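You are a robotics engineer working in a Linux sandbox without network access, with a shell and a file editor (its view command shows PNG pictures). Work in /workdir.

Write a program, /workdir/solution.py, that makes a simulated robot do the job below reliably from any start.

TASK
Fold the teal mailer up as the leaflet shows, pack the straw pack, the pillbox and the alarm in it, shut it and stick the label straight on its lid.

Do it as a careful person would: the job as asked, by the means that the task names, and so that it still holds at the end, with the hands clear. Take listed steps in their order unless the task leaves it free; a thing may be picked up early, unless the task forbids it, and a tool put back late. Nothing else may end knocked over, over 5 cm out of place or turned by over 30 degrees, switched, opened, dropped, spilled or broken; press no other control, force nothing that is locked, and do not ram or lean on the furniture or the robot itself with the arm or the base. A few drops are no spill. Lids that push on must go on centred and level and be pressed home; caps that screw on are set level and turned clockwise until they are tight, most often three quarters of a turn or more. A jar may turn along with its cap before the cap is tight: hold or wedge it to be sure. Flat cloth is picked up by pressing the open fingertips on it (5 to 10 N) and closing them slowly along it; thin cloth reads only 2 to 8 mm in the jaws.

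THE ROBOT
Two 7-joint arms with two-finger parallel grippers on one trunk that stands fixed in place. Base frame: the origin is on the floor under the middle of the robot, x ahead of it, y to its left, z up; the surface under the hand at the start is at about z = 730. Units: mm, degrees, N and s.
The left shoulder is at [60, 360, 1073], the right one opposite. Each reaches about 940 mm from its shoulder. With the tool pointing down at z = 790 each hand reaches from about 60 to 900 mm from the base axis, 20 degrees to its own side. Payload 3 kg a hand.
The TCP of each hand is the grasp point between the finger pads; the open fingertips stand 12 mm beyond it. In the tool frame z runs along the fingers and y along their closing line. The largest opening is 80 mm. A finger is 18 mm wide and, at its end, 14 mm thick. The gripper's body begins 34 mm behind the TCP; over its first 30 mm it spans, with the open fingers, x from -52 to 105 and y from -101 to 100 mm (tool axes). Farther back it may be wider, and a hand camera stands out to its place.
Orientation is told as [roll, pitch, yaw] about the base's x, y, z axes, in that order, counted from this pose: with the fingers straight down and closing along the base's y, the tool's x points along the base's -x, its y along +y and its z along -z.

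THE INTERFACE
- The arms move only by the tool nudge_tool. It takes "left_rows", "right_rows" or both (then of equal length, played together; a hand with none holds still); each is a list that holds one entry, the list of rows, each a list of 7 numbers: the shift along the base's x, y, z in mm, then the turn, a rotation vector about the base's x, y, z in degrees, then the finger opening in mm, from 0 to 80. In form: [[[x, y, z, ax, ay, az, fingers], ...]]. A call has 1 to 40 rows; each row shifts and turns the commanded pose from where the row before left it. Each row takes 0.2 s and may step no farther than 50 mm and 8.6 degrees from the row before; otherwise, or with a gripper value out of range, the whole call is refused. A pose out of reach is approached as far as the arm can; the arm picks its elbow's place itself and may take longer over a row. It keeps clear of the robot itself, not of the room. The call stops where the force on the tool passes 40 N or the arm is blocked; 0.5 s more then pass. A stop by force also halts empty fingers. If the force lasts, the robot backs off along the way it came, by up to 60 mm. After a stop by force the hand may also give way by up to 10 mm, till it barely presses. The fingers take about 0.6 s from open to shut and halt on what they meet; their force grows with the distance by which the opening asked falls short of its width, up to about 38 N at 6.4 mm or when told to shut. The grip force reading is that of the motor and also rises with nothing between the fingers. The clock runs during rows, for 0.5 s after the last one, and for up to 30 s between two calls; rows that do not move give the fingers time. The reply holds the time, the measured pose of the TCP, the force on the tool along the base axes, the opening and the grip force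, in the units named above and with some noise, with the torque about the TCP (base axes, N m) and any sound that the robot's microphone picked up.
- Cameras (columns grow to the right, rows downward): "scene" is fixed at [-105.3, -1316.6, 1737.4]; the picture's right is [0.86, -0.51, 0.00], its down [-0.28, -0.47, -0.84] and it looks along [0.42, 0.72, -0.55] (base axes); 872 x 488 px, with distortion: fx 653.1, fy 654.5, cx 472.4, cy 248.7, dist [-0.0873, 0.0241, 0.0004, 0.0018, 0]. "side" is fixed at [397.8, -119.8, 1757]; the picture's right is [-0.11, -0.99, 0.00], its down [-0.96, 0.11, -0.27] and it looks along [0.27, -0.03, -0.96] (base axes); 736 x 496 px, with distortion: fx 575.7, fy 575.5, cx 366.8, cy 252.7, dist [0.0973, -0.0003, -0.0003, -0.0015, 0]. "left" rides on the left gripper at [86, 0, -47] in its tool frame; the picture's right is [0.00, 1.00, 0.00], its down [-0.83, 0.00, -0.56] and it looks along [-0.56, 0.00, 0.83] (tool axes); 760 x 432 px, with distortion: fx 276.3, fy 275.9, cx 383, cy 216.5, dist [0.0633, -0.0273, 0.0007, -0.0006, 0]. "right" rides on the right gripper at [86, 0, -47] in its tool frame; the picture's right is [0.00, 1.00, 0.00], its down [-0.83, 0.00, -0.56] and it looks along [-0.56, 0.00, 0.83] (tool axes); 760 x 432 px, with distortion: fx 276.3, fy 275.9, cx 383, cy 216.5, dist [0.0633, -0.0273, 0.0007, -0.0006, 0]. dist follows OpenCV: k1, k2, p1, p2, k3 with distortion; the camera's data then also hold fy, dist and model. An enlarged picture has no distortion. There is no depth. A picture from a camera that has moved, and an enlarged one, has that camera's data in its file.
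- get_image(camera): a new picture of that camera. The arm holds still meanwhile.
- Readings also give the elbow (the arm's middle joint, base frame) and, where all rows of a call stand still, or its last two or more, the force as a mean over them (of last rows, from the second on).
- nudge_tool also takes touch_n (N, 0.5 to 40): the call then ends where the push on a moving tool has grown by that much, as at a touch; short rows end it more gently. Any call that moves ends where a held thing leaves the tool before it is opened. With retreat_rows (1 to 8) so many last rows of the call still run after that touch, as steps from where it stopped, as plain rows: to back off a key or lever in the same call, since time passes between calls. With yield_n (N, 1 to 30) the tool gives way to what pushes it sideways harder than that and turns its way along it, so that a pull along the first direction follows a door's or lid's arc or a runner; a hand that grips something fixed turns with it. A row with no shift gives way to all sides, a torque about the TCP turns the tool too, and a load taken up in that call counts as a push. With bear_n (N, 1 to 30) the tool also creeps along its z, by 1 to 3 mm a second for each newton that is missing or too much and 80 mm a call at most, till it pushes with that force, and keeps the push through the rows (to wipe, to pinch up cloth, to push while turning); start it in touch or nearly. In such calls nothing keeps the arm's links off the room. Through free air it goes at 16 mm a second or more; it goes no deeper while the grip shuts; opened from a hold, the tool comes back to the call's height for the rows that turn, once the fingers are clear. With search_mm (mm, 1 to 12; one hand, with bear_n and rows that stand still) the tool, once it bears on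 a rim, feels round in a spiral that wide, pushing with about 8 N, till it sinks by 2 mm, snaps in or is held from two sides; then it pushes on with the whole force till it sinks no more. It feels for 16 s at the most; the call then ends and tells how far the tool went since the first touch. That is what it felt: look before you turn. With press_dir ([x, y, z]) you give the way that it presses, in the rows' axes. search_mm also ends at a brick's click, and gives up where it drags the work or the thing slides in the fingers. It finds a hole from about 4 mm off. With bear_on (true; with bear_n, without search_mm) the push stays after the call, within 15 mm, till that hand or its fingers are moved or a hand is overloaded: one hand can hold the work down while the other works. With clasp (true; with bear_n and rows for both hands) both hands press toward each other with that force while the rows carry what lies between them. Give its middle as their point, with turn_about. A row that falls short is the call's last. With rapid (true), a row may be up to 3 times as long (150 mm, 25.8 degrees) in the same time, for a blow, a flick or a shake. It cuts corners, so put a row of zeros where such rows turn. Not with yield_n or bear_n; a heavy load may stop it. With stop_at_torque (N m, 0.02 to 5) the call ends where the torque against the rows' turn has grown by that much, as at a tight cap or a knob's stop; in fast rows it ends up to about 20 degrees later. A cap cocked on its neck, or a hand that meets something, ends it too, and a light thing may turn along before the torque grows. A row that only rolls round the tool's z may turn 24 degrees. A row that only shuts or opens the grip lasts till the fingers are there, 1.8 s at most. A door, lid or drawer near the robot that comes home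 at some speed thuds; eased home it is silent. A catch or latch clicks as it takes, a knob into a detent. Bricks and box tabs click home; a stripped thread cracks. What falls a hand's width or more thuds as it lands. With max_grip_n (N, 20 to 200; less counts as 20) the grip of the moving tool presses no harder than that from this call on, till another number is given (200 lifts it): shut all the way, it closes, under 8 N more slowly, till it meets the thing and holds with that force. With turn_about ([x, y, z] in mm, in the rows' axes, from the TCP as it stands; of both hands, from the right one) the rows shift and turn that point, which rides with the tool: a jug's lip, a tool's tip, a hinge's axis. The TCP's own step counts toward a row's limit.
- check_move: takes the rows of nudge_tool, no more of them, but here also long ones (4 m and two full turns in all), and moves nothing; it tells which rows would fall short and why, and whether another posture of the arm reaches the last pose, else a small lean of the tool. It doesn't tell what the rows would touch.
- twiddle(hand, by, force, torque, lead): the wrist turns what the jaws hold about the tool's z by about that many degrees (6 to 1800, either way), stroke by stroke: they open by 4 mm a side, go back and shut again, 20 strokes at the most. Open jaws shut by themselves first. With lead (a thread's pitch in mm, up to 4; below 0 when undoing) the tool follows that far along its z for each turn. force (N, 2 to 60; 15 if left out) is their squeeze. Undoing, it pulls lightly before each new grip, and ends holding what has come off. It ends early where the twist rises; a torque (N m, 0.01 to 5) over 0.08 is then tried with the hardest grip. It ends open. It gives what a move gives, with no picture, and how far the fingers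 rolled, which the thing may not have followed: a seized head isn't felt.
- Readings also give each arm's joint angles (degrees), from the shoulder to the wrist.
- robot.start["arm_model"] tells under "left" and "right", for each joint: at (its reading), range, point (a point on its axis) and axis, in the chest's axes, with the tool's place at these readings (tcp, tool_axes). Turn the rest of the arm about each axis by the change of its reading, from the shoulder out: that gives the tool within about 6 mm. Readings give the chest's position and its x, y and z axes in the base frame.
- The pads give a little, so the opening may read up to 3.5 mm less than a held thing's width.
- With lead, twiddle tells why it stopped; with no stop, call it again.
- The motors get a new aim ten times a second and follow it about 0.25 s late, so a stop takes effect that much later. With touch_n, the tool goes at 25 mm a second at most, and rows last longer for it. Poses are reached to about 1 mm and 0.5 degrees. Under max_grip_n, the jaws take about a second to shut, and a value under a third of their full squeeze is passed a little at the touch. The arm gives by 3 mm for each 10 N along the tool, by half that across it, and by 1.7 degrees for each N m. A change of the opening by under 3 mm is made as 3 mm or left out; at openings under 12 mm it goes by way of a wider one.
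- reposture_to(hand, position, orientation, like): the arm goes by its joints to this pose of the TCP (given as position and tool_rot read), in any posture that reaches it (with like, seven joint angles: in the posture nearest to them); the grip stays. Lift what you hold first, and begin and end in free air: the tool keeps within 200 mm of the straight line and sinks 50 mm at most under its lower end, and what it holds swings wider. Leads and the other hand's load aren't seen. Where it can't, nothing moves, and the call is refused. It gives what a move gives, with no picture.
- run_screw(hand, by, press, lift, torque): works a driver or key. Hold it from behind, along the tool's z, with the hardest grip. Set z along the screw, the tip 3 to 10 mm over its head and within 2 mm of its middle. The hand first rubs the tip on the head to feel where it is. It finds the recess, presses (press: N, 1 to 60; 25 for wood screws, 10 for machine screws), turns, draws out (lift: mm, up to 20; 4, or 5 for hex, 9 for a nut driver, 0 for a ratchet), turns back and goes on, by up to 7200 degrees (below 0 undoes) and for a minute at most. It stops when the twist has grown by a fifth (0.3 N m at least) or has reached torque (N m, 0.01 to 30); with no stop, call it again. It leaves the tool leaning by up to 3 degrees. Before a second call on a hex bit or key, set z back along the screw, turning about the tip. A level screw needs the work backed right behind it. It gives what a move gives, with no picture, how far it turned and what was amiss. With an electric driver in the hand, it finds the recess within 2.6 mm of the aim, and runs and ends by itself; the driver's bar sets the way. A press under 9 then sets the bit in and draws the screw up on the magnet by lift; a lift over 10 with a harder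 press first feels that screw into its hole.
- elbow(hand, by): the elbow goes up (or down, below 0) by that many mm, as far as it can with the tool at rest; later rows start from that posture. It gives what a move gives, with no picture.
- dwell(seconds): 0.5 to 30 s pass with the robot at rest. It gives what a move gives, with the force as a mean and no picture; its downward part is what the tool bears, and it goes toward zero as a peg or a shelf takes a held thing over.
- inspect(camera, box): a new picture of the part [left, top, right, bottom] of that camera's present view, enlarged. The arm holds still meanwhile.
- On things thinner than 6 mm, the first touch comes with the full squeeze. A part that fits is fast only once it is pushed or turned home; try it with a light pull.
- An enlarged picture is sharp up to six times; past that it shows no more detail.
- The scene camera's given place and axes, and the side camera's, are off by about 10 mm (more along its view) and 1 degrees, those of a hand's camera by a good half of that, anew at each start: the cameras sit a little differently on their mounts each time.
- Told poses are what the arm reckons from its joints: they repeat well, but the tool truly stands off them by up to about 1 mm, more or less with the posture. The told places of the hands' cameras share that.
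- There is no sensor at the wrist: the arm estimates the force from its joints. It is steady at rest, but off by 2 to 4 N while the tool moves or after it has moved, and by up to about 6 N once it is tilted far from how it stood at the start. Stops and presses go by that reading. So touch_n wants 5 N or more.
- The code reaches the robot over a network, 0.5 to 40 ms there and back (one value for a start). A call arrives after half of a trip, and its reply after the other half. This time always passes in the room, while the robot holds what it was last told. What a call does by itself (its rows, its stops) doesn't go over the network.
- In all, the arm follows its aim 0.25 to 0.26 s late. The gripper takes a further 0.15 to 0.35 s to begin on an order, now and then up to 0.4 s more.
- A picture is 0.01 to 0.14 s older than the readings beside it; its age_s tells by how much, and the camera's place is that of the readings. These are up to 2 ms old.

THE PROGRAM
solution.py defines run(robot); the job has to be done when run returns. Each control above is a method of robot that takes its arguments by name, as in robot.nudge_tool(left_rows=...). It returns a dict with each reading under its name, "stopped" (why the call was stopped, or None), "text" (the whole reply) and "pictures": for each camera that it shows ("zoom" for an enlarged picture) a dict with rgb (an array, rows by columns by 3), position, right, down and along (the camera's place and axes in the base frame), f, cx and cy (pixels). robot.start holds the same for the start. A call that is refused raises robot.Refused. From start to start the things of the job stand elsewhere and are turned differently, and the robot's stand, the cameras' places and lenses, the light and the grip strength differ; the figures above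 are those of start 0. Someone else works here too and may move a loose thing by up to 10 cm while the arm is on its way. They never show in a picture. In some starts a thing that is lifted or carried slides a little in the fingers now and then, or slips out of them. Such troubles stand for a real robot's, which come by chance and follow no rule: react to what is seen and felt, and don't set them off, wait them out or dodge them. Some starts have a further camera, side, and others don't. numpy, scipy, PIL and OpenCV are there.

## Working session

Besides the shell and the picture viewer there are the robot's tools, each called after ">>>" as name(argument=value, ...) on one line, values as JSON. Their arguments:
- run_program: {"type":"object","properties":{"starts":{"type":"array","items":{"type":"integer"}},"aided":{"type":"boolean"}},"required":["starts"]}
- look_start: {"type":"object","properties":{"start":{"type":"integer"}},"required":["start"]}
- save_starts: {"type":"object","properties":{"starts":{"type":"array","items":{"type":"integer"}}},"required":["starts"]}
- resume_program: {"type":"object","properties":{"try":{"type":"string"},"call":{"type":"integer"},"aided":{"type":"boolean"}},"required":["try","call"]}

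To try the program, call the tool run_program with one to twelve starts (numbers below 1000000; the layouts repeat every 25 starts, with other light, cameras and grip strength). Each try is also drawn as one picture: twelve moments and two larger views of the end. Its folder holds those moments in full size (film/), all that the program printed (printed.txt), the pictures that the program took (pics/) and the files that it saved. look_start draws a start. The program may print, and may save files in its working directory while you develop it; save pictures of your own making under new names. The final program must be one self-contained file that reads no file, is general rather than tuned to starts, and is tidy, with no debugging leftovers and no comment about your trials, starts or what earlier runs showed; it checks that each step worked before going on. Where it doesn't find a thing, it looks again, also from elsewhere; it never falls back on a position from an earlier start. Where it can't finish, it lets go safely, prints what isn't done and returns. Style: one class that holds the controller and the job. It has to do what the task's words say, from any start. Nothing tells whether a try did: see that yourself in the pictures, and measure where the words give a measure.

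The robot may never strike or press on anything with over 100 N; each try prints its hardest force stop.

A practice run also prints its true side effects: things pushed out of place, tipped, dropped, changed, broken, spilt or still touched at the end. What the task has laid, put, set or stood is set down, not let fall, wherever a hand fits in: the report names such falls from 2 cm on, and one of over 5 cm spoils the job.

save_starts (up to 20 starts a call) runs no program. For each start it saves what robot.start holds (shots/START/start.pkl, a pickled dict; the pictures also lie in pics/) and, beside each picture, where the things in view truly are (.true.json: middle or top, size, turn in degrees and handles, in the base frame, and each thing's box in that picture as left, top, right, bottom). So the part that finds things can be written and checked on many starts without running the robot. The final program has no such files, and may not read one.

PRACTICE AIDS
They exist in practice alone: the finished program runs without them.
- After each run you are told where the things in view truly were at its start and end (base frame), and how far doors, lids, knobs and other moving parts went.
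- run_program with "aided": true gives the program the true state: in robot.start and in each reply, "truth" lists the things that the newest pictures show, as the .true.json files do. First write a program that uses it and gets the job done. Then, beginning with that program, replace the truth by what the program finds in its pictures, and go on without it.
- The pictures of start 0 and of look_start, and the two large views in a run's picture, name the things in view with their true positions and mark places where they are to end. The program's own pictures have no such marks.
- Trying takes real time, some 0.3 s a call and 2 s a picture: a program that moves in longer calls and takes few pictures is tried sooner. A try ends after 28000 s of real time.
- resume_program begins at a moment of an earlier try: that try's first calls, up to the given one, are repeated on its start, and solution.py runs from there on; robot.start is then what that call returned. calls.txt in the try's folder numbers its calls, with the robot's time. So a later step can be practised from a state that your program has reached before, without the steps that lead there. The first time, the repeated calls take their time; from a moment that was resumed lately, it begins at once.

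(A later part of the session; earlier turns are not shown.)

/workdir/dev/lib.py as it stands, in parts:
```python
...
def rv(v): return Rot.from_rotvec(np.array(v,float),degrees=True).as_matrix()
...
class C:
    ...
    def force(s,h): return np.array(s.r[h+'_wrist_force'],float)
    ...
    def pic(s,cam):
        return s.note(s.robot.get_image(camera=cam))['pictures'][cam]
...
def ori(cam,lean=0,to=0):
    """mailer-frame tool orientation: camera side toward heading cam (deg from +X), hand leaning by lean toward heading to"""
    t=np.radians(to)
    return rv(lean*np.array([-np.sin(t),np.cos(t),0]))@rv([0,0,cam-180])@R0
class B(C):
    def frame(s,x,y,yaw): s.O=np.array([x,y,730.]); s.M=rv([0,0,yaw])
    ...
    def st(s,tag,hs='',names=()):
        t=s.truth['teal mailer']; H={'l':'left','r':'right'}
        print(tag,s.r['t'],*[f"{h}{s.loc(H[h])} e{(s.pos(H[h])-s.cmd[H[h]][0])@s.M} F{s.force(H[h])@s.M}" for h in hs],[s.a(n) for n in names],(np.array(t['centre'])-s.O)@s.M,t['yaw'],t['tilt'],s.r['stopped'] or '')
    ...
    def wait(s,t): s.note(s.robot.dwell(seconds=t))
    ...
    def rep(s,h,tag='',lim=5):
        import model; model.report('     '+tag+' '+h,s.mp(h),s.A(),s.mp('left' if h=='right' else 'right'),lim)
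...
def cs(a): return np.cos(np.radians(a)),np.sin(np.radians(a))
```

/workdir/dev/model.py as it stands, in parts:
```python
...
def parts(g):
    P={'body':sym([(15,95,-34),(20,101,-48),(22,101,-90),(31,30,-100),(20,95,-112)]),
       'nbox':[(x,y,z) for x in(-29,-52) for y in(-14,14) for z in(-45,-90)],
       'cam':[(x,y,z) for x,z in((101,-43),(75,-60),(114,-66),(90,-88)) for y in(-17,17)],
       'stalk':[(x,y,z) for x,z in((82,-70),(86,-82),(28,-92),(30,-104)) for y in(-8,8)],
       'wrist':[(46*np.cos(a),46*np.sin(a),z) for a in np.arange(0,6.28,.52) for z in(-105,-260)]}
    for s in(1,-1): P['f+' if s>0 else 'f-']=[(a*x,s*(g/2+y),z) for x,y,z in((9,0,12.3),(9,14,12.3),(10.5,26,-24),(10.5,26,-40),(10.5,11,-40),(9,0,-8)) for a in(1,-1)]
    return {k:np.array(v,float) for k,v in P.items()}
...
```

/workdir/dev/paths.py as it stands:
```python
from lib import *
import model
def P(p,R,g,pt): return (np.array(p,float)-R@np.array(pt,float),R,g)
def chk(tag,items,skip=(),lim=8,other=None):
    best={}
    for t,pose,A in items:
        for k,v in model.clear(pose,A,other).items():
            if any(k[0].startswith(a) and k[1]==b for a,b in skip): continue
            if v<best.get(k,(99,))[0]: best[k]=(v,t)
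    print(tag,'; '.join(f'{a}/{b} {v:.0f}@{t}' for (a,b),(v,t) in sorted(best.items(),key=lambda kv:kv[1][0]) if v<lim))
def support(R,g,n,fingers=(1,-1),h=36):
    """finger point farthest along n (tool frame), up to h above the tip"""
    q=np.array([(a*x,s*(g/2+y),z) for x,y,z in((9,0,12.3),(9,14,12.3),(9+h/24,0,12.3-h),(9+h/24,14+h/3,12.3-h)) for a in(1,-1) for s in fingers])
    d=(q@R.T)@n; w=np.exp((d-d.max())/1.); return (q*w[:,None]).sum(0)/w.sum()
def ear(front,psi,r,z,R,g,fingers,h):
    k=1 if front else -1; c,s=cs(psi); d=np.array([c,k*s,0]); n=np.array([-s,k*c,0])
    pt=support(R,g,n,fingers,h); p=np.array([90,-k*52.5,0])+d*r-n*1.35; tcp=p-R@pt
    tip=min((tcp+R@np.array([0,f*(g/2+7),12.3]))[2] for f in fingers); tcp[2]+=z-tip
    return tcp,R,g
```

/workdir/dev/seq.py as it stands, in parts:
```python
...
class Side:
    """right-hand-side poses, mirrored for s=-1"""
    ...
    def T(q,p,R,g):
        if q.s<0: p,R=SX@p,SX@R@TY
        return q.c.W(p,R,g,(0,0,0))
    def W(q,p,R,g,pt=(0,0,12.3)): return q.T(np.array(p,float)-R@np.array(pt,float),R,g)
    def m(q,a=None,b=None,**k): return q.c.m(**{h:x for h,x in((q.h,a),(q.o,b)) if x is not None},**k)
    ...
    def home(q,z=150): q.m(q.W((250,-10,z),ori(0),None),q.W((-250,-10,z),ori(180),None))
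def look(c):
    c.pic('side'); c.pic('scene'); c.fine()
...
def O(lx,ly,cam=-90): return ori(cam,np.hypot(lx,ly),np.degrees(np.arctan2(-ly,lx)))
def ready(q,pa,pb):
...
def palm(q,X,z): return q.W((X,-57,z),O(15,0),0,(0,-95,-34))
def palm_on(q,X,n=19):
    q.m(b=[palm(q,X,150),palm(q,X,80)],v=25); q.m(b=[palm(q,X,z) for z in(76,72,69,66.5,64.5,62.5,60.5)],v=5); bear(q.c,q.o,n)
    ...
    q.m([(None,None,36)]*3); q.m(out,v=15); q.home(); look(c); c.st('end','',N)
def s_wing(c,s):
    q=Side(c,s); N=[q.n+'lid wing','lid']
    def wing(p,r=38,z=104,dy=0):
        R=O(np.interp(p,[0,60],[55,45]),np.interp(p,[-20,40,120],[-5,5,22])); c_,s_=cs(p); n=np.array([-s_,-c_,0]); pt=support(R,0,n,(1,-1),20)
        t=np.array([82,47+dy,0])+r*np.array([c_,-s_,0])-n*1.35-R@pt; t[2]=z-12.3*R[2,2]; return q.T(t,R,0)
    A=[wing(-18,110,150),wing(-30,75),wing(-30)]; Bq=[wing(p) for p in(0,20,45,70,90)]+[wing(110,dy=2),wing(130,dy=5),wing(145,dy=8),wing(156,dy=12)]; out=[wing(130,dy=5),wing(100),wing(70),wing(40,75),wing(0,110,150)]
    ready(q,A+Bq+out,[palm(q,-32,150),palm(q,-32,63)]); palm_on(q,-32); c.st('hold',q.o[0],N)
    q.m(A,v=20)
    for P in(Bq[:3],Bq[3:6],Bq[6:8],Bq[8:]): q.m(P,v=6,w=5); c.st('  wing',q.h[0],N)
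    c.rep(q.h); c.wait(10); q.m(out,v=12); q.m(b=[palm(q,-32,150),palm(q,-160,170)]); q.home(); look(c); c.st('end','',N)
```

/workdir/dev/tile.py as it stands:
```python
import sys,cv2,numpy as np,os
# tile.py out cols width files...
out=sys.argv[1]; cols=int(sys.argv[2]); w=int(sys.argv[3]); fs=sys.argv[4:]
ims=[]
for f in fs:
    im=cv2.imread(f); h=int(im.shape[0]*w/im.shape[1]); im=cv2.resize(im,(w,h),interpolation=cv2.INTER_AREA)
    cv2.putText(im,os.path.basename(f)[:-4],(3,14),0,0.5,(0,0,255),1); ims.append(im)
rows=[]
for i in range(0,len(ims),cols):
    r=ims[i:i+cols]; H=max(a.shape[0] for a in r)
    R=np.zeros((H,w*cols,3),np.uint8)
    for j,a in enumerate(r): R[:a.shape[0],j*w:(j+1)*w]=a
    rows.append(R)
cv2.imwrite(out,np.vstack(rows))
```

>>> resume_program(try="047_start6", call=220, aided=true)

```text
start 6: the program crashed; ended at 515 s after 15 calls; force stops 0; side effects: kit box right dust is still touched; kit box front is still touched; kit box flap is still touched; kit box does not stay where it was left; picture: runs/048_start6/film.png
truly, at the start (base frame, mm): teal mailer middle [420.0, -37.0, 731.0], turned -94.0 degrees; straw pack middle [598.0, 343.0, 738.0], turned -98.0 degrees; teal mailer inside top [424.0, -38.0, 733.0], turned -94.0 degrees; pillbox middle [693.0, 340.0, 738.0], turned 52.0 degrees; alarm middle [385.0, 362.0, 737.0], turned -114.0 degrees; label middle [622.0, -354.0, 805.0], turned -68.0 degrees; teal mailer left inner wall middle [432.0, 156.0, 731.0], turned to -0.0 degrees (shut 90.0, open 0.0); teal mailer back wall middle [503.0, -43.0, 731.0], turned to -0.0 degrees (shut 90.0, open 0.0); teal mailer right back ear middle [494.0, -155.0, 731.0], turned to 0.0 degrees (shut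 90.0, open 0.0); teal mailer left wall top middle [430.0, 122.0, 731.0], turned to -0.0 degrees (shut 90.0, open 0.0); teal mailer right outer wall middle [412.0, -162.0, 731.0], turned to -0.0 degrees (shut 90.0, open 0.0); teal mailer lid middle [584.0, -48.0, 731.0], turned to -0.0 degrees (shut 90.0, open 0.0); teal mailer right lid wing middle [577.0, -153.0, 731.0], turned to 0.0 degrees (shut 90.0, open 0.0); teal mailer left outer wall middle [428.0, 87.0, 731.0], turned to -0.0 degrees (shut 90.0, open 0.0); teal mailer right wall top middle [410.0, -197.0, 731.0], turned to -0.0 degrees (shut 90.0, open 0.0); teal mailer front wall middle [337.0, -32.0, 731.0], turned to 0.0 degrees (shut 90.0, open 0.0)
truly, at the end (base frame, mm): teal mailer middle [491.0, -5.0, 738.0], turned -92.0 degrees; straw pack middle [598.0, 343.0, 738.0], turned -98.0 degrees; teal mailer inside top [495.0, -5.0, 740.0], turned -92.0 degrees; pillbox middle [693.0, 340.0, 738.0], turned 52.0 degrees; alarm middle [385.0, 362.0, 737.0], turned -114.0 degrees; label middle [622.0, -354.0, 805.0], turned -68.0 degrees; teal mailer right lid wing middle [497.0, -86.0, 845.0], turned to 78.0 degrees (shut 90.0, open 0.0); teal mailer right wall top middle [487.0, -90.0, 806.0], turned to 94.4 degrees (shut 90.0, open 0.0); teal mailer left front ear middle [466.0, 88.0, 761.0], turned to 89.5 degrees (shut 90.0, open 0.0); teal mailer left wall top middle [493.0, 89.0, 795.0], turned to 89.8 degrees (shut 90.0, open 0.0); teal mailer left outer wall middle [494.0, 90.0, 764.0], turned to 89.6 degrees (shut 90.0, open 0.0); teal mailer right outer wall middle [487.0, -96.0, 776.0], turned to 90.5 degrees (shut 90.0, open 0.0); teal mailer right inner wall middle [487.0, -89.0, 775.0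], turned to 84.9 degrees (shut 90.0, open 0.0); teal mailer left inner wall middle [494.0, 83.0, 765.0], turned to 89.5 degrees (shut 90.0, open 0.0); teal mailer left lid wing middle [503.0, 83.0, 834.0], turned to 88.3 degrees (shut 90.0, open 0.0); teal mailer left back ear middle [522.0, 85.0, 763.0], turned to 89.5 degrees (shut 90.0, open 0.0)
truly, parts that move: teal mailer left inner wall turns from 90 (shut) to 0 (open) degrees: -0 at the start, -0 to 122.6 on the way, 89.5 at the end; teal mailer back wall turns from 90 (shut) to 0 (open) degrees: -0 at the start, -0 to 89.3 on the way, 89.3 at the end; teal mailer right back ear turns from 90 (shut) to 0 (open) degrees: 0 at the start, 0 to 91.2 on the way, 91.2 at the end; teal mailer left wall top turns from 90 (shut) to 0 (open) degrees: -0 at the start, -0 to 91.2 on the way, 89.8 at the end; teal mailer right outer wall turns from 90 (shut) to 0 (open) degrees: -0 at the start, -0 to 90.5 on the way, 90.5 at the end; teal mailer lid turns from 90 (shut) to 0 (open) degrees: -0 at the start, -0 to 20.1 on the way, 20.1 at the end; teal mailer right lid wing turns from 90 (shut) to 0 (open) degrees: 0 at the start, -0.9 to 78 on the way, 78 at the end; teal mailer left outer wall turns from 90 (shut) to 0 (open) degrees: -0 at the start, -0 to 90.5 on the way, 89.6 at the end
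9.3  21.6 103.2] e[ 1.3 -0.4 -0.8] F[ 4.7  1.2 -0.5] l[-135.3  -55.5   36.2] e[-0.   0.3  0. ] F[-3.8 -4.5 19.5] [55.8, 12.6, 93.0, 90.9] [-0.3 -0.   3. ] -91.0 2 
[-2.15, -0.32, -0.42] [11.4, -0.5, -1.2]
74 510.0 r[106.9  21.  103.8] e[ 2.6  0.4 -0.2] F[8.  0.8 0.8] l[-135.6  -55.6   36.3] e[-0.3  0.2  0.1] F[-4.3 -5.1 20. ] [58.3, 13.7, 94.0, 90.9] [-0.3  1.   4. ] -90.0 3 
[-2.24, -0.33, -0.34] [11.4, -0.6, -1.2]
80 510.7 r[103.1  19.4 104.5] e[ 2.7 -0.1  0.4] F[9.1 2.6 2.2] l[-136.6  -55.5   37.1] e[-1.3  0.3  0.9] F[-6.1 -3.5 19.3] [63.0, 13.7, 94.0, 90.9] [-1.4  2.   6. ] -89.0 3 
[-2.08, -0.21, -0.24] [11.4, -0.5, -1.0]
86 511.4 r[100.   19.  104.4] e[3.5 0.6 0.3] F[10.6  2.7  3.3] l[-137.2  -55.2   37.5] e[-2.   0.6  1.3] F[-9.4 -2.7 20.5] [66.5, 13.7, 94.0, 90.9] [-2.4  3.   6. ] -88.0 3 
[-2.24, -0.22, -0.18] [11.2, -0.5, -0.8]
92 512.1 r[ 97.4  16.7 106. ] e[5.2 1.4 1.7] F[14.8  5.1  3.7] l[-137.7  -55.5   38.1] e[-2.4  0.3  1.9] F[-10.   -5.3  21. ] [69.0, 13.7, 94.0, 91.4] [-3.4  4.   8. ] -88.0 4 
[-2.24, -0.42, -0.35] [11.3, -0.5, -0.9]
  >> the left wrist leant on something, up to 5 N
98 513.0 r[ 94.9  11.5 106. ] e[7.4 2.6 1.7] F[20.6  7.8  6.1] l[-138.6  -55.7   38.5] e[-3.4  0.1  2.3] F[-12.5  -6.2  21.3] [72.7, 13.7, 94.0, 93.5] [-2.3  1.   8. ] -90.0 4 
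[-2.34, -0.41, -0.48] [11.2, -0.5, -1.2]
  >> the left wrist leant on something, up to 6 N
104 513.9 r[ 91.9   6.7 106.5] e[9.  1.9 2.2] F[23.   6.8  8. ] l[-139.1  -56.    39.3] e[-3.9 -0.1  3.1] F[-11.   -5.3  20.4] [75.2, 13.7, 94.0, 94.4] [-2.3 -1.   9. ] -91.0 4 
[-2.18, -0.29, -0.5] [11.2, -0.4, -1.3]
  >> the left wrist leant on something, up to 6 N
110 514.7 r[ 87.5   5.  106.1] e[8.7 0.6 1.8] F[25.2  6.3  8.8] l[-139.2  -55.8   39.7] e[-4.  -0.   3.5] F[-13.5  -4.9  18.9] [78.0, 13.7, 94.0, 94.4] [-5.3 -3.1  8. ] -92.0 4 
[-2.41, -0.33, -0.4] [11.2, -0.5, -0.9]
Traceback (most recent call last):
  File "solution.py", line 12, in run
    c.pic('scene'); c.pic('left'); c.pic('right'); c.zoom('side',[480,0,780],400)
                                                   ~~~~~~^^^^^^^^^^^^^^^^^^^^^^^^
  File "/workdir/dev/lib.py", line 56, in zoom
    c=s.robot.start['pictures'][cam] if cam in('side','scene') else None
      ~~~~~~~~~~~~~~~~~~~~~~~~~^^^^^
KeyError: 'side'
```

```bash
cd /workdir
cat >> dev/seq.py <<'E'
def lidpt(t,f=0,s=0,r=100,X=0):
    """point r up the lid (tilted t forward) and s along the flap (bent f)"""
    return np.array([X,51.5-r*cs(t)[1]-s*cs(t+f)[1],64.35+r*cs(t)[0]+s*cs(t+f)[0]])
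def s_flap(c):
    q=Side(c,-1); N=['lid','tuck flap','back wall','left lid wing']
    P=lambda t,f,g=0,s=32:q.W(lidpt(t,f,s,X=20),ori(0,t+f,-90),g)
    A=[P(7,10,70,90),P(7,10,70)]; Bq=[(-5,15),(-20,30),(-33,48),(-45,70),(-55,90),(-62,105),(-68,120),(-73,130),(-78,140)]
    q.m(q.W((200,-10,260),ori(0),70)); ready(q,A+[P(*b) for b in Bq],[palm(q,-55,150),palm(q,-55,63)]); palm_on(q,-55); c.st('hold',q.o[0],N)
    q.m(A,v=20); c.pic('left'); q.m([P(7,10)]*5); c.st('pinch','lr',N)
    for b in Bq:
        q.m(P(*b),v=8,w=4); c.st(str(b),'l',N); print('     ',c.r['left_ft_torque'],c.r['left_gripper_width'])
        if np.linalg.norm(c.force('left'))>22: break
    c.rep('left'); c.wait(10)
    q.m([P(-62,110),P(-50,88)],v=8,w=4); q.m([P(-50,88,30)]*3+[P(-50,88,30,90),q.W((200,-10,260),ori(0),70)],v=20); q.m(b=[palm(q,-55,150),palm(q,-160,170)]); q.home(200); look(c); c.pic('left'); print(c.A())
E
grep get_image runs/047_start6/calls.txt | tail -4
cat > solution.py <<'E'
import sys,time; sys.path.insert(0,'/workdir/dev')
from seq import *
def run(robot):
    c=B(robot); c.frame(480,-1,-90)
    try:
        look(c); s_flap(c)
    except Abort: c.pic('scene')
E
```

```text
193 434.4 s get_image
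212 488.1 s get_image
213 488.2 s get_image
222 509.3 s get_image
```

>>> resume_program(try="047_start6", call=211, aided=true)

```text
start 6: the program ran to its end; ended at 538 s after 28 calls; force stops 0; side effects: none; picture: runs/049_start6/film.png
truly, at the start (base frame, mm): teal mailer middle [420.0, -37.0, 731.0], turned -94.0 degrees; straw pack middle [598.0, 343.0, 738.0], turned -98.0 degrees; teal mailer inside top [424.0, -38.0, 733.0], turned -94.0 degrees; pillbox middle [693.0, 340.0, 738.0], turned 52.0 degrees; alarm middle [385.0, 362.0, 737.0], turned -114.0 degrees; label middle [622.0, -354.0, 805.0], turned -68.0 degrees; teal mailer left inner wall middle [432.0, 156.0, 731.0], turned to -0.0 degrees (shut 90.0, open 0.0); teal mailer back wall middle [503.0, -43.0, 731.0], turned to -0.0 degrees (shut 90.0, open 0.0); teal mailer right back ear middle [494.0, -155.0, 731.0], turned to 0.0 degrees (shut 90.0, open 0.0); teal mailer left wall top middle [430.0, 122.0, 731.0], turned to -0.0 degrees (shut 90.0, open 0.0); teal mailer right outer wall middle [412.0, -162.0, 731.0], turned to -0.0 degrees (shut 90.0, open 0.0); teal mailer lid middle [584.0, -48.0, 731.0], turned to -0.0 degrees (shut 90.0, open 0.0); teal mailer right lid wing middle [577.0, -153.0, 731.0], turned to 0.0 degrees (shut 90.0, open 0.0); teal mailer left outer wall middle [428.0, 87.0, 731.0], turned to -0.0 degrees (shut 90.0, open 0.0); teal mailer right wall top middle [410.0, -197.0, 731.0], turned to -0.0 degrees (shut 90.0, open 0.0); teal mailer front wall middle [337.0, -32.0, 731.0], turned to 0.0 degrees (shut 90.0, open 0.0)
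truly, at the end (base frame, mm): teal mailer middle [493.0, -11.0, 731.0], turned -91.0 degrees; straw pack middle [598.0, 343.0, 738.0], turned -98.0 degrees; teal mailer inside top [497.0, -11.0, 733.0], turned -91.0 degrees; pillbox middle [693.0, 340.0, 738.0], turned 52.0 degrees; alarm middle [385.0, 362.0, 737.0], turned -114.0 degrees; label middle [622.0, -354.0, 805.0], turned -68.0 degrees; teal mailer right lid wing middle [577.0, -117.0, 830.0], turned to -0.8 degrees (shut 90.0, open 0.0); teal mailer left lid wing middle [563.0, 71.0, 846.0], turned to 88.3 degrees (shut 90.0, open 0.0); teal mailer right wall top middle [492.0, -101.0, 794.0], turned to 90.9 degrees (shut 90.0, open 0.0); teal mailer left wall top middle [495.0, 80.0, 795.0], turned to 89.8 degrees (shut 90.0, open 0.0); teal mailer right outer wall middle [492.0, -104.0, 763.0], turned to 89.6 degrees (shut 90.0, open 0.0); teal mailer right front ear middle [463.0, -100.0, 761.0], turned to 89.5 degrees (shut 90.0, open 0.0); teal mailer right inner wall middle [492.0, -97.0, 764.0], turned to 88.5 degrees (shut 90.0, open 0.0); teal mailer right back ear middle [521.0, -101.0, 761.0], turned to 89.5 degrees (shut 90.0, open 0.0); teal mailer left outer wall middle [495.0, 83.0, 763.0], turned to 89.6 degrees (shut 90.0, open 0.0); teal mailer left inner wall middle [495.0, 76.0, 764.0], turned to 89.6 degrees (shut 90.0, open 0.0)
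truly, parts that move: teal mailer left inner wall turns from 90 (shut) to 0 (open) degrees: -0 at the start, -0 to 122.6 on the way, 89.6 at the end; teal mailer back wall turns from 90 (shut) to 0 (open) degrees: -0 at the start, -0 to 90.4 on the way, 90.4 at the end; teal mailer right back ear turns from 90 (shut) to 0 (open) degrees: 0 at the start, 0 to 89.5 on the way, 89.5 at the end; teal mailer left wall top turns from 90 (shut) to 0 (open) degrees: -0 at the start, -0 to 91.2 on the way, 89.8 at the end; teal mailer right outer wall turns from 90 (shut) to 0 (open) degrees: -0 at the start, -0 to 89.6 on the way, 89.6 at the end; teal mailer lid turns from 90 (shut) to 0 (open) degrees: -0 at the start, -75.4 to 8 on the way, -44.5 at the end; teal mailer right lid wing turns from 90 (shut) to 0 (open) degrees: 0 at the start, -0.9 to 0 on the way, -0.8 at the end; teal mailer left outer wall turns from 90 (shut) to 0 (open) degrees: -0 at the start, -0 to 90.5 on the way, 89.6 at the end
plan j3 24,5 gap 18 lim 33,21 obst 38,122 j5 -126..5 j6min 21
  repost 2.8 [ 1.5 -0.1 -1.7  0.2 -0.1 -0.4 -0.1] 
  repost 1.2 [-16.9  -0.1  17.   -0.    0.9   0.   -0.7] 
hold 500.7 r[156.5 -56.2  37.7] e[0. 0. 0.] F[ 2.7 -2.9 16.9] [5.9, 9.9, 89.3, 88.4] [-0.3  0.3  1. ] -91.0 0 
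pinch 506.1 l[-19.6  29.8 194. ] e[ 0.4 -0.1 -0.2] F[-2.1 -1.3  0.9] r[156.3 -56.1  37.4] e[-0.2  0.1 -0.3] F[ 2.8 -2.8 17.8] [8.0, 9.2, 90.0, 88.4] [-0.3  0.3  2. ] -91.0 0 
(-5, 15) 507.4 l[-19.5  53.8 195.6] e[ 0.5 -0.8  0.1] F[ 0.6 -2.9  0.4] [-0.6, 12.2, 88.0, 88.4] [-0.3  0.3  1. ] -91.0 0 
      [-0.45, -0.21, -0.24] 2.6
(-20, 30) 508.8 l[-19.7  79.2 191.9] e[ 0.3 -0.9  2.1] F[-1.3 -3.7  5.1] [-12.2, 24.9, 86.0, 88.3] [-0.3  0.3  1. ] -91.0 0 
      [-0.21, 0.12, -0.08] 2.6
(-33, 48) 509.9 l[-19.7  97.7 183.4] e[0.3 0.  4.3] F[-1.4 -1.3  8.7] [-22.7, 42.1, 84.0, 88.3] [-0.3  0.3  1. ] -91.0 0 
      [-0.16, -0.01, -0.05] 2.6
(-45, 70) 511.0 l[-19.9 108.8 168.3] e[0.2 0.1 4.3] F[-1.1 -0.   8.3] [-37.9, 66.1, 86.0, 88.3] [-0.3  0.3  1. ] -91.0 0 
      [-0.27, 0.02, -0.12] 2.6
(-55, 90) 512.2 l[-19.7 115.6 151.4] e[0.3 0.5 3.5] F[-0.9 -1.7  6.5] [-49.6, 87.4, 87.1, 88.3] [-0.3  0.3  1. ] -91.0 0 
      [-0.39, -0.27, -0.34] 2.6
   gap 29 j7 j7
(-62, 105) 513.1 l[-19.7 118.6 137.7] e[0.4 0.7 3. ] F[-0.5  1.4  4.8] [-57.6, 102.8, 87.7, 88.3] [-0.3  0.3  1. ] -91.0 0 
      [-0.39, -0.14, -0.48] 2.6
   gap 29 j7 j7
(-68, 120) 514.2 l[-19.8 119.5 124.3] e[0.2 0.5 2.8] F[-1.3  1.6  6.8] [-64.2, 118.3, 88.0, 88.3] [-0.3  0.3  1. ] -91.0 0 
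      [-0.55, 0.35, -0.69] 2.6
   gap 35 j7 j7
(-73, 130) 515.1 l[-20.2 121.1 113. ] e[-0.1  0.8  2.1] F[-1.5 -0.4  4.7] [-69.9, 128.6, 88.2, 88.3] [-0.3  0.3  1. ] -91.0 0 
      [-0.66, -0.02, -0.74] 2.6
(-78, 140) 516.0 l[-20.4 122.3 102.2] e[-0.3  1.2  2.1] F[-2.7  1.2  5.7] [-74.7, 138.8, 87.9, 88.3] [-0.3  0.3  1. ] -91.0 0 
      [-0.32, 0.18, -0.48] 2.6
      left f+/tuck flap -0.1; f-/tuck flap 0.3; body/back wall 2.5; body/lid 2.8
   gap 36 j7 j7
{'right lid wing': -0.8, 'right wall top': 90.9, 'left lid wing': 88.3, 'left wall top': 89.8, 'right outer wall': 89.6, 'right inner wall': 88.5, 'right back ear': 89.5, 'left outer wall': 89.6, 'left front ear': 89.4, 'left inner wall': 89.6, 'tuck flap': 82.9, 'lid': -44.5, 'back wall': 90.4, 'front wall': 90.5, 'right front ear': 89.5}
```

```bash
cd /workdir; ls runs/049_start6/pics/*.png; tail -12 runs/049_start6/calls.txt; python dev/tile.py pics/t.png 2 640 $(ls runs/049_start6/pics/*.png | tail -4)
```

```text
runs/049_start6/pics/267_side.png
runs/049_start6/pics/268_scene.png
runs/049_start6/pics/276_left.png
runs/049_start6/pics/293_side.png
runs/049_start6/pics/294_scene.png
runs/049_start6/pics/295_left.png
228 513.1 s nudge_tool
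229 514.2 s nudge_tool
230 515.1 s nudge_tool
231 516.0 s nudge_tool
232 526.6 s dwell
233 528.7 s nudge_tool
234 533.0 s nudge_tool
235 534.7 s nudge_tool
236 537.6 s nudge_tool
237 537.6 s get_image
238 537.7 s get_image
239 537.7 s get_image
```

View /workdir/pics/t.png

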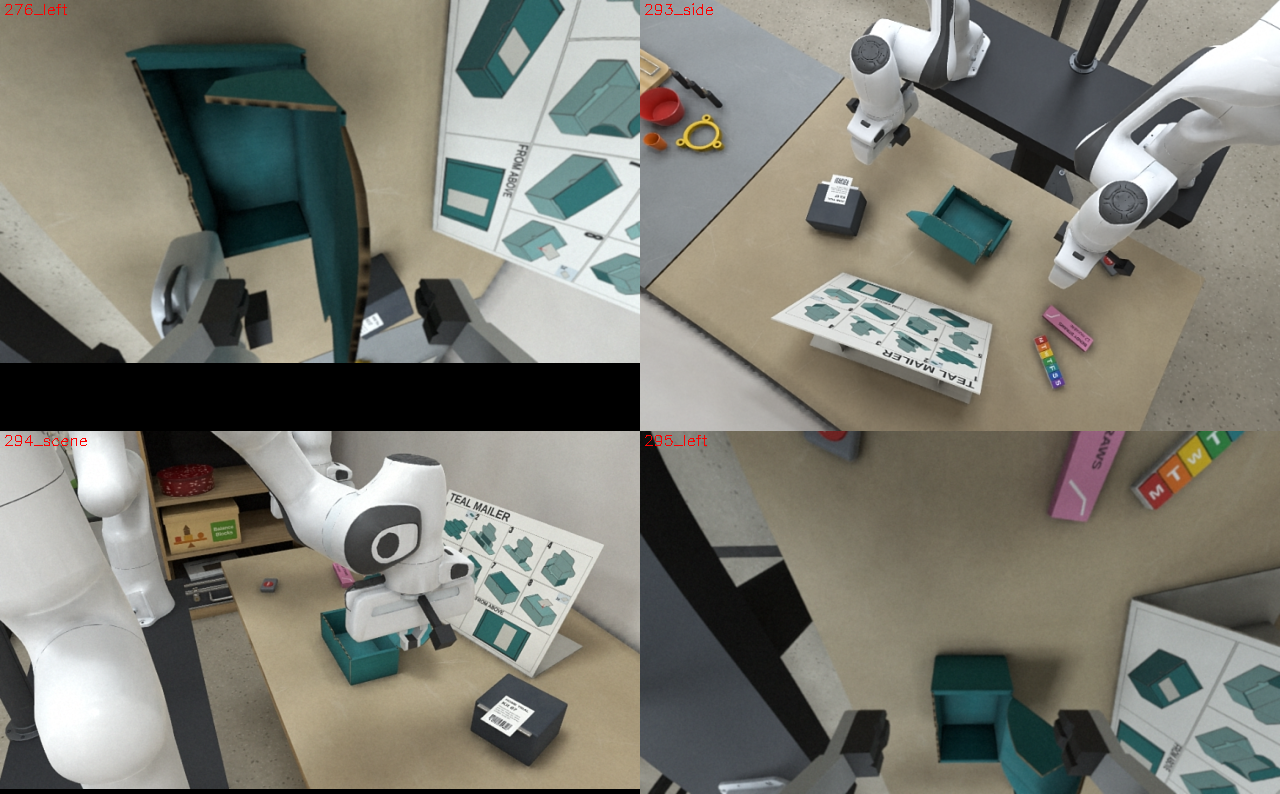

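```bash
cd /workdir
python - <<'E'
s=open('dev/seq.py').read()
a=s.index("def s_wing"); b=s.index("def lidpt")
s=s[:a]+'''def wingpose(p,t=-44,rho=42,r=47):
    L=rv([90+t,0,0]); R=O(np.interp(p,[0,60,150],[55,42,25]),-22); c_,s_=cs(p); n=np.array([-s_,0,c_]); pt=support(R,0,n,(1,-1),12)
    u=np.array([82+rho*c_,0,rho*s_])-n*1.35-R@pt; u[1]=r-12.3*R[1,2]
    return np.array([0,51.5,64.35])+L@u,L@R,0
def s_wing(c,s):
    q=Side(c,s); N=[q.n+'lid wing','lid']; wing=lambda *a,**k:q.T(*wingpose(*a,**k))
    A=[wing(10,rho=130),wing(-20,rho=85),wing(-38)]; Bq=[wing(p) for p in(-10,20,45,70,90)]+[wing(110,-46),wing(130,-49),wing(145,-52),wing(158,-55)]; out=[wing(130,-48),wing(100),wing(70),wing(60,rho=90),wing(30,rho=130)]
    ready(q,A+Bq+out,[palm(q,-50,150),palm(q,-50,63)]); palm_on(q,-50); c.st('hold',q.o[0],N)
    q.m(A,v=20)
    for P in(Bq[:2],Bq[2:4],Bq[4:6],Bq[6:8],Bq[8:]): q.m(P,v=6,w=5); c.st('  wing',q.h[0],N)
    c.rep(q.h); c.wait(10); q.m(out,v=12); c.st('  out','',N); q.m(b=[palm(q,-50,150),palm(q,-160,170)]); c.st('  off','',N); q.home(); look(c); c.st('end','',N)
'''+s[b:]
open('dev/seq.py','w').write(s)
E
cd dev; python - <<'E'
from seq import *
from paths import chk,P
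A0={'front wall':89,'back wall':89,'lid':-44,'tuck flap':83,**{f'{s} {n}':90 for s in('left','right') for n in('front ear','back ear','outer wall','wall top','inner wall')}}
h=P((-50,-57,60),O(12,0),0,(0,-95,-34))
chk('in',[(k,wingpose(*a,**k),A0) for a,k in(((10,),dict(rho=130)),((-20,),dict(rho=85)),((-38,),{}))],lim=15,other=h)
chk('w',[(p,wingpose(p,t),{**A0,'lid':t,'right lid wing':max(p,0)}) for p,t in((-10,-44),(20,-44),(45,-44),(70,-44),(90,-44),(110,-46),(130,-49),(145,-52),(154,-55))],lim=15,other=h)
E
cd ..; cat > solution.py <<'E'
import sys,time; sys.path.insert(0,'/workdir/dev')
from seq import *
def run(robot):
    c=B(robot); c.frame(480,-1,-90)
    try:
        look(c); s_wing(c,1); s_wing(c,-1); print(c.A())
    except Abort: c.pic('scene')
E
```

```text
in body/right lid wing -6@{}; f+/right lid wing 0@{}
w f+/right lid wing -8@20; f-/right lid wing 1@154; nbox/tuck flap 3@154; f-/lid 9@154; body/right lid wing 10@-10; f+/lid 13@154
```

>>> resume_program(try="049_start6", call=236, aided=true)

```text
start 6: the program ran to its end; ended at 552 s after 9 calls; force stops 1, the hardest at 40 N; side effects: kit label feed is still touched; kit box front is still touched; picture: runs/050_start6/film.png
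truly, at the start (base frame, mm): teal mailer middle [420.0, -37.0, 731.0], turned -94.0 degrees; straw pack middle [598.0, 343.0, 738.0], turned -98.0 degrees; teal mailer inside top [424.0, -38.0, 733.0], turned -94.0 degrees; pillbox middle [693.0, 340.0, 738.0], turned 52.0 degrees; alarm middle [385.0, 362.0, 737.0], turned -114.0 degrees; label middle [622.0, -354.0, 805.0], turned -68.0 degrees; teal mailer left inner wall middle [432.0, 156.0, 731.0], turned to -0.0 degrees (shut 90.0, open 0.0); teal mailer back wall middle [503.0, -43.0, 731.0], turned to -0.0 degrees (shut 90.0, open 0.0); teal mailer right back ear middle [494.0, -155.0, 731.0], turned to 0.0 degrees (shut 90.0, open 0.0); teal mailer left wall top middle [430.0, 122.0, 731.0], turned to -0.0 degrees (shut 90.0, open 0.0); teal mailer right outer wall middle [412.0, -162.0, 731.0], turned to -0.0 degrees (shut 90.0, open 0.0); teal mailer lid middle [584.0, -48.0, 731.0], turned to -0.0 degrees (shut 90.0, open 0.0); teal mailer right lid wing middle [577.0, -153.0, 731.0], turned to 0.0 degrees (shut 90.0, open 0.0); teal mailer left outer wall middle [428.0, 87.0, 731.0], turned to -0.0 degrees (shut 90.0, open 0.0); teal mailer right wall top middle [410.0, -197.0, 731.0], turned to -0.0 degrees (shut 90.0, open 0.0); teal mailer front wall middle [337.0, -32.0, 731.0], turned to 0.0 degrees (shut 90.0, open 0.0)
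truly, at the end (base frame, mm): teal mailer middle [494.0, -12.0, 731.0], turned -91.0 degrees; straw pack middle [598.0, 343.0, 738.0], turned -98.0 degrees; teal mailer inside top [498.0, -12.0, 733.0], turned -91.0 degrees; pillbox middle [693.0, 340.0, 738.0], turned 52.0 degrees; alarm middle [385.0, 362.0, 737.0], turned -114.0 degrees; label middle [622.0, -354.0, 805.0], turned -68.0 degrees; teal mailer left front ear middle [467.0, 79.0, 761.0], turned to 89.5 degrees (shut 90.0, open 0.0); teal mailer left outer wall middle [495.0, 82.0, 763.0], turned to 89.6 degrees (shut 90.0, open 0.0); teal mailer left wall top middle [495.0, 79.0, 795.0], turned to 89.8 degrees (shut 90.0, open 0.0); teal mailer left inner wall middle [495.0, 75.0, 764.0], turned to 89.6 degrees (shut 90.0, open 0.0); teal mailer left back ear middle [524.0, 78.0, 761.0], turned to 89.5 degrees (shut 90.0, open 0.0); teal mailer right lid wing middle [578.0, -118.0, 830.0], turned to -0.8 degrees (shut 90.0, open 0.0); teal mailer front wall middle [443.0, -11.0, 763.0], turned to 91.1 degrees (shut 90.0, open 0.0); teal mailer left lid wing middle [564.0, 70.0, 846.0], turned to 88.3 degrees (shut 90.0, open 0.0); teal mailer right wall top middle [492.0, -102.0, 794.0], turned to 90.9 degrees (shut 90.0, open 0.0); teal mailer right back ear middle [521.0, -102.0, 761.0], turned to 89.5 degrees (shut 90.0, open 0.0)
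truly, parts that move: teal mailer left inner wall turns from 90 (shut) to 0 (open) degrees: -0 at the start, -0 to 89.6 on the way, 89.6 at the end; teal mailer back wall turns from 90 (shut) to 0 (open) degrees: -0 at the start, -0 to 90.4 on the way, 90.4 at the end; teal mailer right back ear turns from 90 (shut) to 0 (open) degrees: 0 at the start, 0 to 89.5 on the way, 89.5 at the end; teal mailer left wall top turns from 90 (shut) to 0 (open) degrees: -0 at the start, -0 to 89.9 on the way, 89.8 at the end; teal mailer right outer wall turns from 90 (shut) to 0 (open) degrees: -0 at the start, -0 to 89.6 on the way, 89.6 at the end; teal mailer lid turns from 90 (shut) to 0 (open) degrees: -0 at the start, -75.4 to 8 on the way, -44.1 at the end; teal mailer right lid wing turns from 90 (shut) to 0 (open) degrees: 0 at the start, -0.9 to 0 on the way, -0.8 at the end; teal mailer left outer wall turns from 90 (shut) to 0 (open) degrees: -0 at the start, -0 to 89.6 on the way, 89.6 at the end
plan j3 74,12 gap 39 lim 22,25 obst 65,117 j5 35..107 j6min 28
  repost 3.2 [ 2.9  2.8 -3.1  0.6 -3.9 -1.7  3. ] 
  repost 0.9 [ 0.2  0.  -0.2  0.  -0.  -0.   0. ] 
hold 548.9 l[-151.8  -55.2   37.3] e[0. 0. 0.] F[-2.6 -4.1 17.7] [-0.8, -44.1] [ 0.3 -0.3  1. ] -91.0 0 
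STOP stopped in row 12 (right hand): the force on the tool passed its limit at 40 N (the readin [12.0, 22.1, 16.5, 141.3, -38.3, 27.2, 62.0] [-61.6, 46.0, 64.4, 138.2, 27.8, 16.6, -61.7]
```

```bash
cd /workdir; python - <<'E'
s=open('dev/seq.py').read()
a=s.index("def wingpose"); b=s.index("def lidpt")
s=s[:a]+'''def wingtip(x,z,lx,g,t=-44,r=50):
    L=rv([90+t,0,0]); R=O(lx,-12); u=np.array([82+x,r,z])-R@np.array([0,g/2,12.3])
    return np.array([0,51.5,64.35])+L@u,L@R,g
def wingpose(p,t=-44):
    lx=np.interp(p,[50,110],[25,8]); c_,s_=cs(p); e=np.array([c_,s_]); k=np.array(cs(lx))[::-1] if p<90-lx else e
    x,z=54*e-12*k+1.35*np.array([s_,-c_]); return wingtip(x,z,lx,np.interp(p,[30,90],[70,40]),t)
WA=[wingtip(66,70,25,70),wingtip(60,-22,25,70),wingtip(49,-22,25,70)]
WB=[(0,-44),(20,-44),(40,-44),(60,-44),(80,-44),(100,-45),(120,-47),(135,-50),(148,-53),(160,-55)]
WC=[wingpose(135,-49),wingpose(110,-46),wingpose(85),wingtip(16,44,15,40),wingtip(25,100,15,40)]
def s_wing(c,s):
    q=Side(c,s); N=[q.n+'lid wing','lid']
    A=[q.T(*w) for w in WA]; Bq=[q.T(*wingpose(*w)) for w in WB]; out=[q.T(*w) for w in WC]
    ready(q,A+Bq+out,[palm(q,-55,150),palm(q,-55,63)]); palm_on(q,-55); c.st('hold',q.o[0],N)
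    q.m(A,v=20)
    for P in(Bq[:2],Bq[2:4],Bq[4:6],Bq[6:8],Bq[8:]): q.m(P,v=6,w=5); c.st('  wing',q.h[0],N)
    c.rep(q.h); c.wait(10); q.m(out,v=12); c.st('  out','',N); q.m(b=[palm(q,-55,150),palm(q,-160,170)]); c.st('  off','',N); q.home(); look(c); c.st('end','',N)
'''+s[b:]
open('dev/seq.py','w').write(s)
E
cd dev; python - <<'E'
from seq import *
from paths import chk,P
A0={'front wall':89,'back wall':89,'lid':-44,'tuck flap':83,**{f'{s} {n}':90 for s in('left','right') for n in('front ear','back ear','outer wall','wall top','inner wall')}}
h=P((-55,-57,60),O(12,0),0,(0,-95,-34))
print(O(25,-12).round(2))
chk('in',[(i,w,A0) for i,w in enumerate(WA)],lim=15,other=h)
chk('w',[(p,wingpose(p,t),{**A0,'lid':t,'right lid wing':min(p,154)}) for p,t in WB],lim=15,other=h)
chk('out',[(i,w,{**A0,'right lid wing':a}) for (i,w),a in zip(enumerate(WC),(135,110,92,92,92))],lim=15,other=h)
import model
for w in WA:
    q=np.vstack([v@w[1].T+w[0] for v in model.parts(w[2]).values()]); print(q[q[:,2]<110].max(0) if (q[:,2]<110).any() else '')
E
```

```text
[[ 0.  -0.9 -0.4]
 [-1.   0.  -0.2]
 [ 0.2  0.4 -0.9]]
in f+/right lid wing -9@2
w f+/right lid wing -8@0; f-/right lid wing 6@160; nbox/tuck flap 6@160; f-/lid 7@160; f+/lid 11@160
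out f+/right lid wing -8@2; f-/right lid wing 14@0; nbox/tuck flap 14@0

[309.2 132.2 106.3]
[298.2 132.2 106.3]
```

```bash
cd /workdir; sed -i 's/u=np.array(\[82+x,r,z\])-R@np.array(\[0,g\/2,12.3\])/u=np.array([82+x,r,z])-R@np.array([0,-g\/2,12.3])/' dev/seq.py
cd dev; cat > t_wing.py <<'E'
from seq import *
from paths import chk,P
A0={'front wall':89,'back wall':89,'lid':-44,'tuck flap':83,**{f'{s} {n}':90 for s in('left','right') for n in('front ear','back ear','outer wall','wall top','inner wall')}}
h=P((-55,-57,60),O(12,0),0,(0,-95,-34))
chk('in',[(i,w,A0) for i,w in enumerate(WA)],lim=15,other=h)
chk('w',[(p,wingpose(p,t),{**A0,'lid':t,'right lid wing':min(p,154)}) for p,t in WB],lim=15,other=h)
chk('out',[(i,w,{**A0,'right lid wing':a}) for (i,w),a in zip(enumerate(WC),(135,110,92,92,92))],lim=15,other=h)
import model
for w in WA:
    q=np.vstack([v@w[1].T+w[0] for v in model.parts(w[2]).values()]); print(q[q[:,2]<110].max(0) if (q[:,2]<110).any() else '')
E
python t_wing.py
```

```text
in f-/right lid wing 3@2; f+/lid 4@1; f+/right lid wing 6@1
w f-/right lid wing -3@160; nbox/tuck flap 7@160; f-/lid 10@160; f+/lid 12@0
out f-/right lid wing -2@0; nbox/tuck flap 14@0

[228.  113.3 109.3]
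[217.  113.3 109.3]
```

```bash
cd /workdir; sed -i 's/WA=\[wingtip(66,70,25,70),wingtip(60,-22,25,70),wingtip(49,-22,25,70)\]/WA=[wingtip(66,70,25,80),wingtip(60,-22,25,80),wingtip(49,-22,25,80)]/; s/np.interp(p,\[30,90\],\[70,40\])/np.interp(p,[30,90],[80,40])/' dev/seq.py
```

```text
(no output)
```

>>> resume_program(try="049_start6", call=236, aided=true)

```text
start 6: the program ran to its end; ended at 620 s after 36 calls; force stops 0; side effects: none; picture: runs/051_start6/film.png
truly, at the start (base frame, mm): teal mailer middle [420.0, -37.0, 731.0], turned -94.0 degrees; straw pack middle [598.0, 343.0, 738.0], turned -98.0 degrees; teal mailer inside top [424.0, -38.0, 733.0], turned -94.0 degrees; pillbox middle [693.0, 340.0, 738.0], turned 52.0 degrees; alarm middle [385.0, 362.0, 737.0], turned -114.0 degrees; label middle [622.0, -354.0, 805.0], turned -68.0 degrees; teal mailer left inner wall middle [432.0, 156.0, 731.0], turned to -0.0 degrees (shut 90.0, open 0.0); teal mailer back wall middle [503.0, -43.0, 731.0], turned to -0.0 degrees (shut 90.0, open 0.0); teal mailer right back ear middle [494.0, -155.0, 731.0], turned to 0.0 degrees (shut 90.0, open 0.0); teal mailer left wall top middle [430.0, 122.0, 731.0], turned to -0.0 degrees (shut 90.0, open 0.0); teal mailer right outer wall middle [412.0, -162.0, 731.0], turned to -0.0 degrees (shut 90.0, open 0.0); teal mailer lid middle [584.0, -48.0, 731.0], turned to -0.0 degrees (shut 90.0, open 0.0); teal mailer right lid wing middle [577.0, -153.0, 731.0], turned to 0.0 degrees (shut 90.0, open 0.0); teal mailer left outer wall middle [428.0, 87.0, 731.0], turned to -0.0 degrees (shut 90.0, open 0.0); teal mailer right wall top middle [410.0, -197.0, 731.0], turned to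 -0.0 degrees (shut 90.0, open 0.0); teal mailer front wall middle [337.0, -32.0, 731.0], turned to 0.0 degrees (shut 90.0, open 0.0)
truly, at the end (base frame, mm): teal mailer middle [497.0, -6.0, 731.0], turned -87.0 degrees; straw pack middle [598.0, 343.0, 738.0], turned -98.0 degrees; teal mailer inside top [501.0, -5.0, 733.0], turned -87.0 degrees; pillbox middle [693.0, 340.0, 738.0], turned 52.0 degrees; alarm middle [385.0, 362.0, 737.0], turned -114.0 degrees; label middle [622.0, -354.0, 805.0], turned -68.0 degrees; teal mailer right wall top middle [502.0, -96.0, 794.0], turned to 90.6 degrees (shut 90.0, open 0.0); teal mailer left wall top middle [492.0, 84.0, 795.0], turned to 89.5 degrees (shut 90.0, open 0.0); teal mailer right lid wing middle [572.0, -85.0, 846.0], turned to 86.8 degrees (shut 90.0, open 0.0); teal mailer left lid wing middle [563.0, 79.0, 846.0], turned to 93.1 degrees (shut 90.0, open 0.0); teal mailer right outer wall middle [502.0, -99.0, 763.0], turned to 89.6 degrees (shut 90.0, open 0.0); teal mailer right front ear middle [473.0, -97.0, 761.0], turned to 89.5 degrees (shut 90.0, open 0.0); teal mailer right inner wall middle [502.0, -92.0, 764.0], turned to 88.7 degrees (shut 90.0, open 0.0); teal mailer left outer wall middle [492.0, 88.0, 763.0], turned to 89.6 degrees (shut 90.0, open 0.0); teal mailer right back ear middle [531.0, -94.0, 762.0], turned to 89.4 degrees (shut 90.0, open 0.0); teal mailer left front ear middle [464.0, 83.0, 761.0], turned to 89.5 degrees (shut 90.0, open 0.0)
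truly, parts that move: teal mailer left inner wall turns from 90 (shut) to 0 (open) degrees: -0 at the start, -0 to 89.9 on the way, 89.9 at the end; teal mailer back wall turns from 90 (shut) to 0 (open) degrees: -0 at the start, -0 to 90.4 on the way, 89.2 at the end; teal mailer right back ear turns from 90 (shut) to 0 (open) degrees: 0 at the start, 0 to 89.5 on the way, 89.4 at the end; teal mailer left wall top turns from 90 (shut) to 0 (open) degrees: -0 at the start, -0 to 89.8 on the way, 89.5 at the end; teal mailer right outer wall turns from 90 (shut) to 0 (open) degrees: -0 at the start, -0 to 89.6 on the way, 89.6 at the end; teal mailer lid turns from 90 (shut) to 0 (open) degrees: -0 at the start, -56.1 to -0 on the way, -43.8 at the end; teal mailer right lid wing turns from 90 (shut) to 0 (open) degrees: 0 at the start, -0.8 to 145.9 on the way, 86.8 at the end; teal mailer left outer wall turns from 90 (shut) to 0 (open) degrees: -0 at the start, -0 to 89.6 on the way, 89.6 at the end
plan j3 -11,12 gap -1 lim 3,25 obst 56,121 j5 -5..161 j6min -25
  repost 1.8 [-1.1 -0.1  1.2  0.   0.   0.1  0. ] 
  repost 1.0 [-0.1  0.   0.   0.  -0.  -0.   0. ] 
hold 547.5 l[-156.8  -55.    37.5] e[0. 0. 0.] F[-1.6 -3.1 18.7] [-0.8, -44.1] [ 0.3 -0.3  1. ] -91.0 0 
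  wing 553.4 r[ 92.9  71.3 116.4] e[ 1.   0.4 -1.3] F[ 3.2 -0.3 -0.7] [12.0, -34.7] [-0.7  1.7  2. ] -90.0 1 
  wing 554.9 r[ 78.   53.2 132.7] e[ 0.2 -0.6 -0.6] F[ 2.   0.4 -0.5] [52.3, -34.6] [-3.8  5.6  3. ] -87.0 2 
   gap 32 j7 j6
  wing 556.4 r[ 57.7  54.6 131.9] e[ 1.3 -0.5 -0.2] F[ 3.9 -1.9 -0.1] [90.3, -38.1] [-3.8  5.6  2. ] -87.0 1 
   gap 4 j7 j6
  wing 558.2 r[ 34.   68.6 122.3] e[0.6 0.  0.1] F[ 2.4 -1.3 -0.4] [123.4, -46.9] [-3.8  6.6  2. ] -87.0 0 
   gap 14 j7 j6
  wing 559.5 r[ 24.1  81.9 108.3] e[ 0.9 -0.3  0. ] F[ 0.8 -2.   2.4] [145.6, -56.1] [-3.8  6.6  1. ] -87.0 0 
      right f-/right lid wing -5.8
  out 573.5 [86.8, -55.7] [-3.8  6.6  2. ] -87.0 0 
  off 575.2 [86.8, -42.8] [-5.7  4.6  1. ] -87.0 0 
end 578.3 [86.8, -42.8] [0.  0.4 1. ] -87.0 0 
plan j3 -22,12 gap -4 lim 1,22 obst 56,124 j5 -2..163 j6min -27
  repost 2.3 [-12.5  -0.1  12.3   0.1  -0.9  -0.1   0.8] 
  repost 1.6 [ 33.9  -0.  -34.   -0.   -0.8  -0.    0.5] 
hold 589.2 r[157.1 -55.3  37.3] e[0. 0. 0.] F[ 3.  -0.1 16.1] [88.2, -42.8] [0.  0.4 2. ] -87.0 0 
  wing 595.0 l[-91.5  70.9 117.4] e[ 0.4  0.1 -0.3] F[-3.5 -0.5  1.3] [88.4, -44.6] [0.  0.4 1. ] -87.0 0 
  wing 596.5 l[-77.4  53.8 133. ] e[ 0.4 -0.  -0.3] F[-3.  -0.2  1.7] [88.4, -44.6] [0.  0.4 1. ] -87.0 0 
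   gap 35 j6 j7
  wing 598.0 l[-56.1  54.9 132.2] e[ 0.2 -0.2  0.1] F[-2.9  0.8  0.8] [101.2, -43.7] [-1.   0.5  1. ] -87.0 0 
   gap -2 j6 j7
  wing 599.8 l[-33.2  68.3 122.5] e[ 0.3 -0.3  0.2] F[-1.  -2.   1.4] [138.5, -47.4] [-1.   0.5  1. ] -87.0 0 
   gap 16 j6 j7
  wing 601.1 l[-22.9  81.9 109. ] e[ 0.3 -0.3  0.7] F[-2.  -0.9  2. ] [161.5, -53.9] [-1.   0.5  1. ] -87.0 0 
      left f+/left lid wing 0.3
  out 615.0 [93.1, -44.5] [-1.   0.5  2. ] -87.0 0 
  off 616.7 [93.1, -43.8] [ 1.  -0.7  1. ] -87.0 0 
end 619.7 [93.1, -43.8] [0. 0. 1.] -87.0 0 
{'right lid wing': 86.8, 'left lid wing': 93.1, 'right wall top': 90.6, 'left wall top': 89.5, 'right outer wall': 89.6, 'right front ear': 89.5, 'right inner wall': 88.7, 'right back ear': 89.4, 'left outer wall': 89.6, 'left inner wall': 89.9, 'front wall': 90.7, 'back wall': 89.2, 'lid': -43.8, 'tuck flap': 82.7}
```

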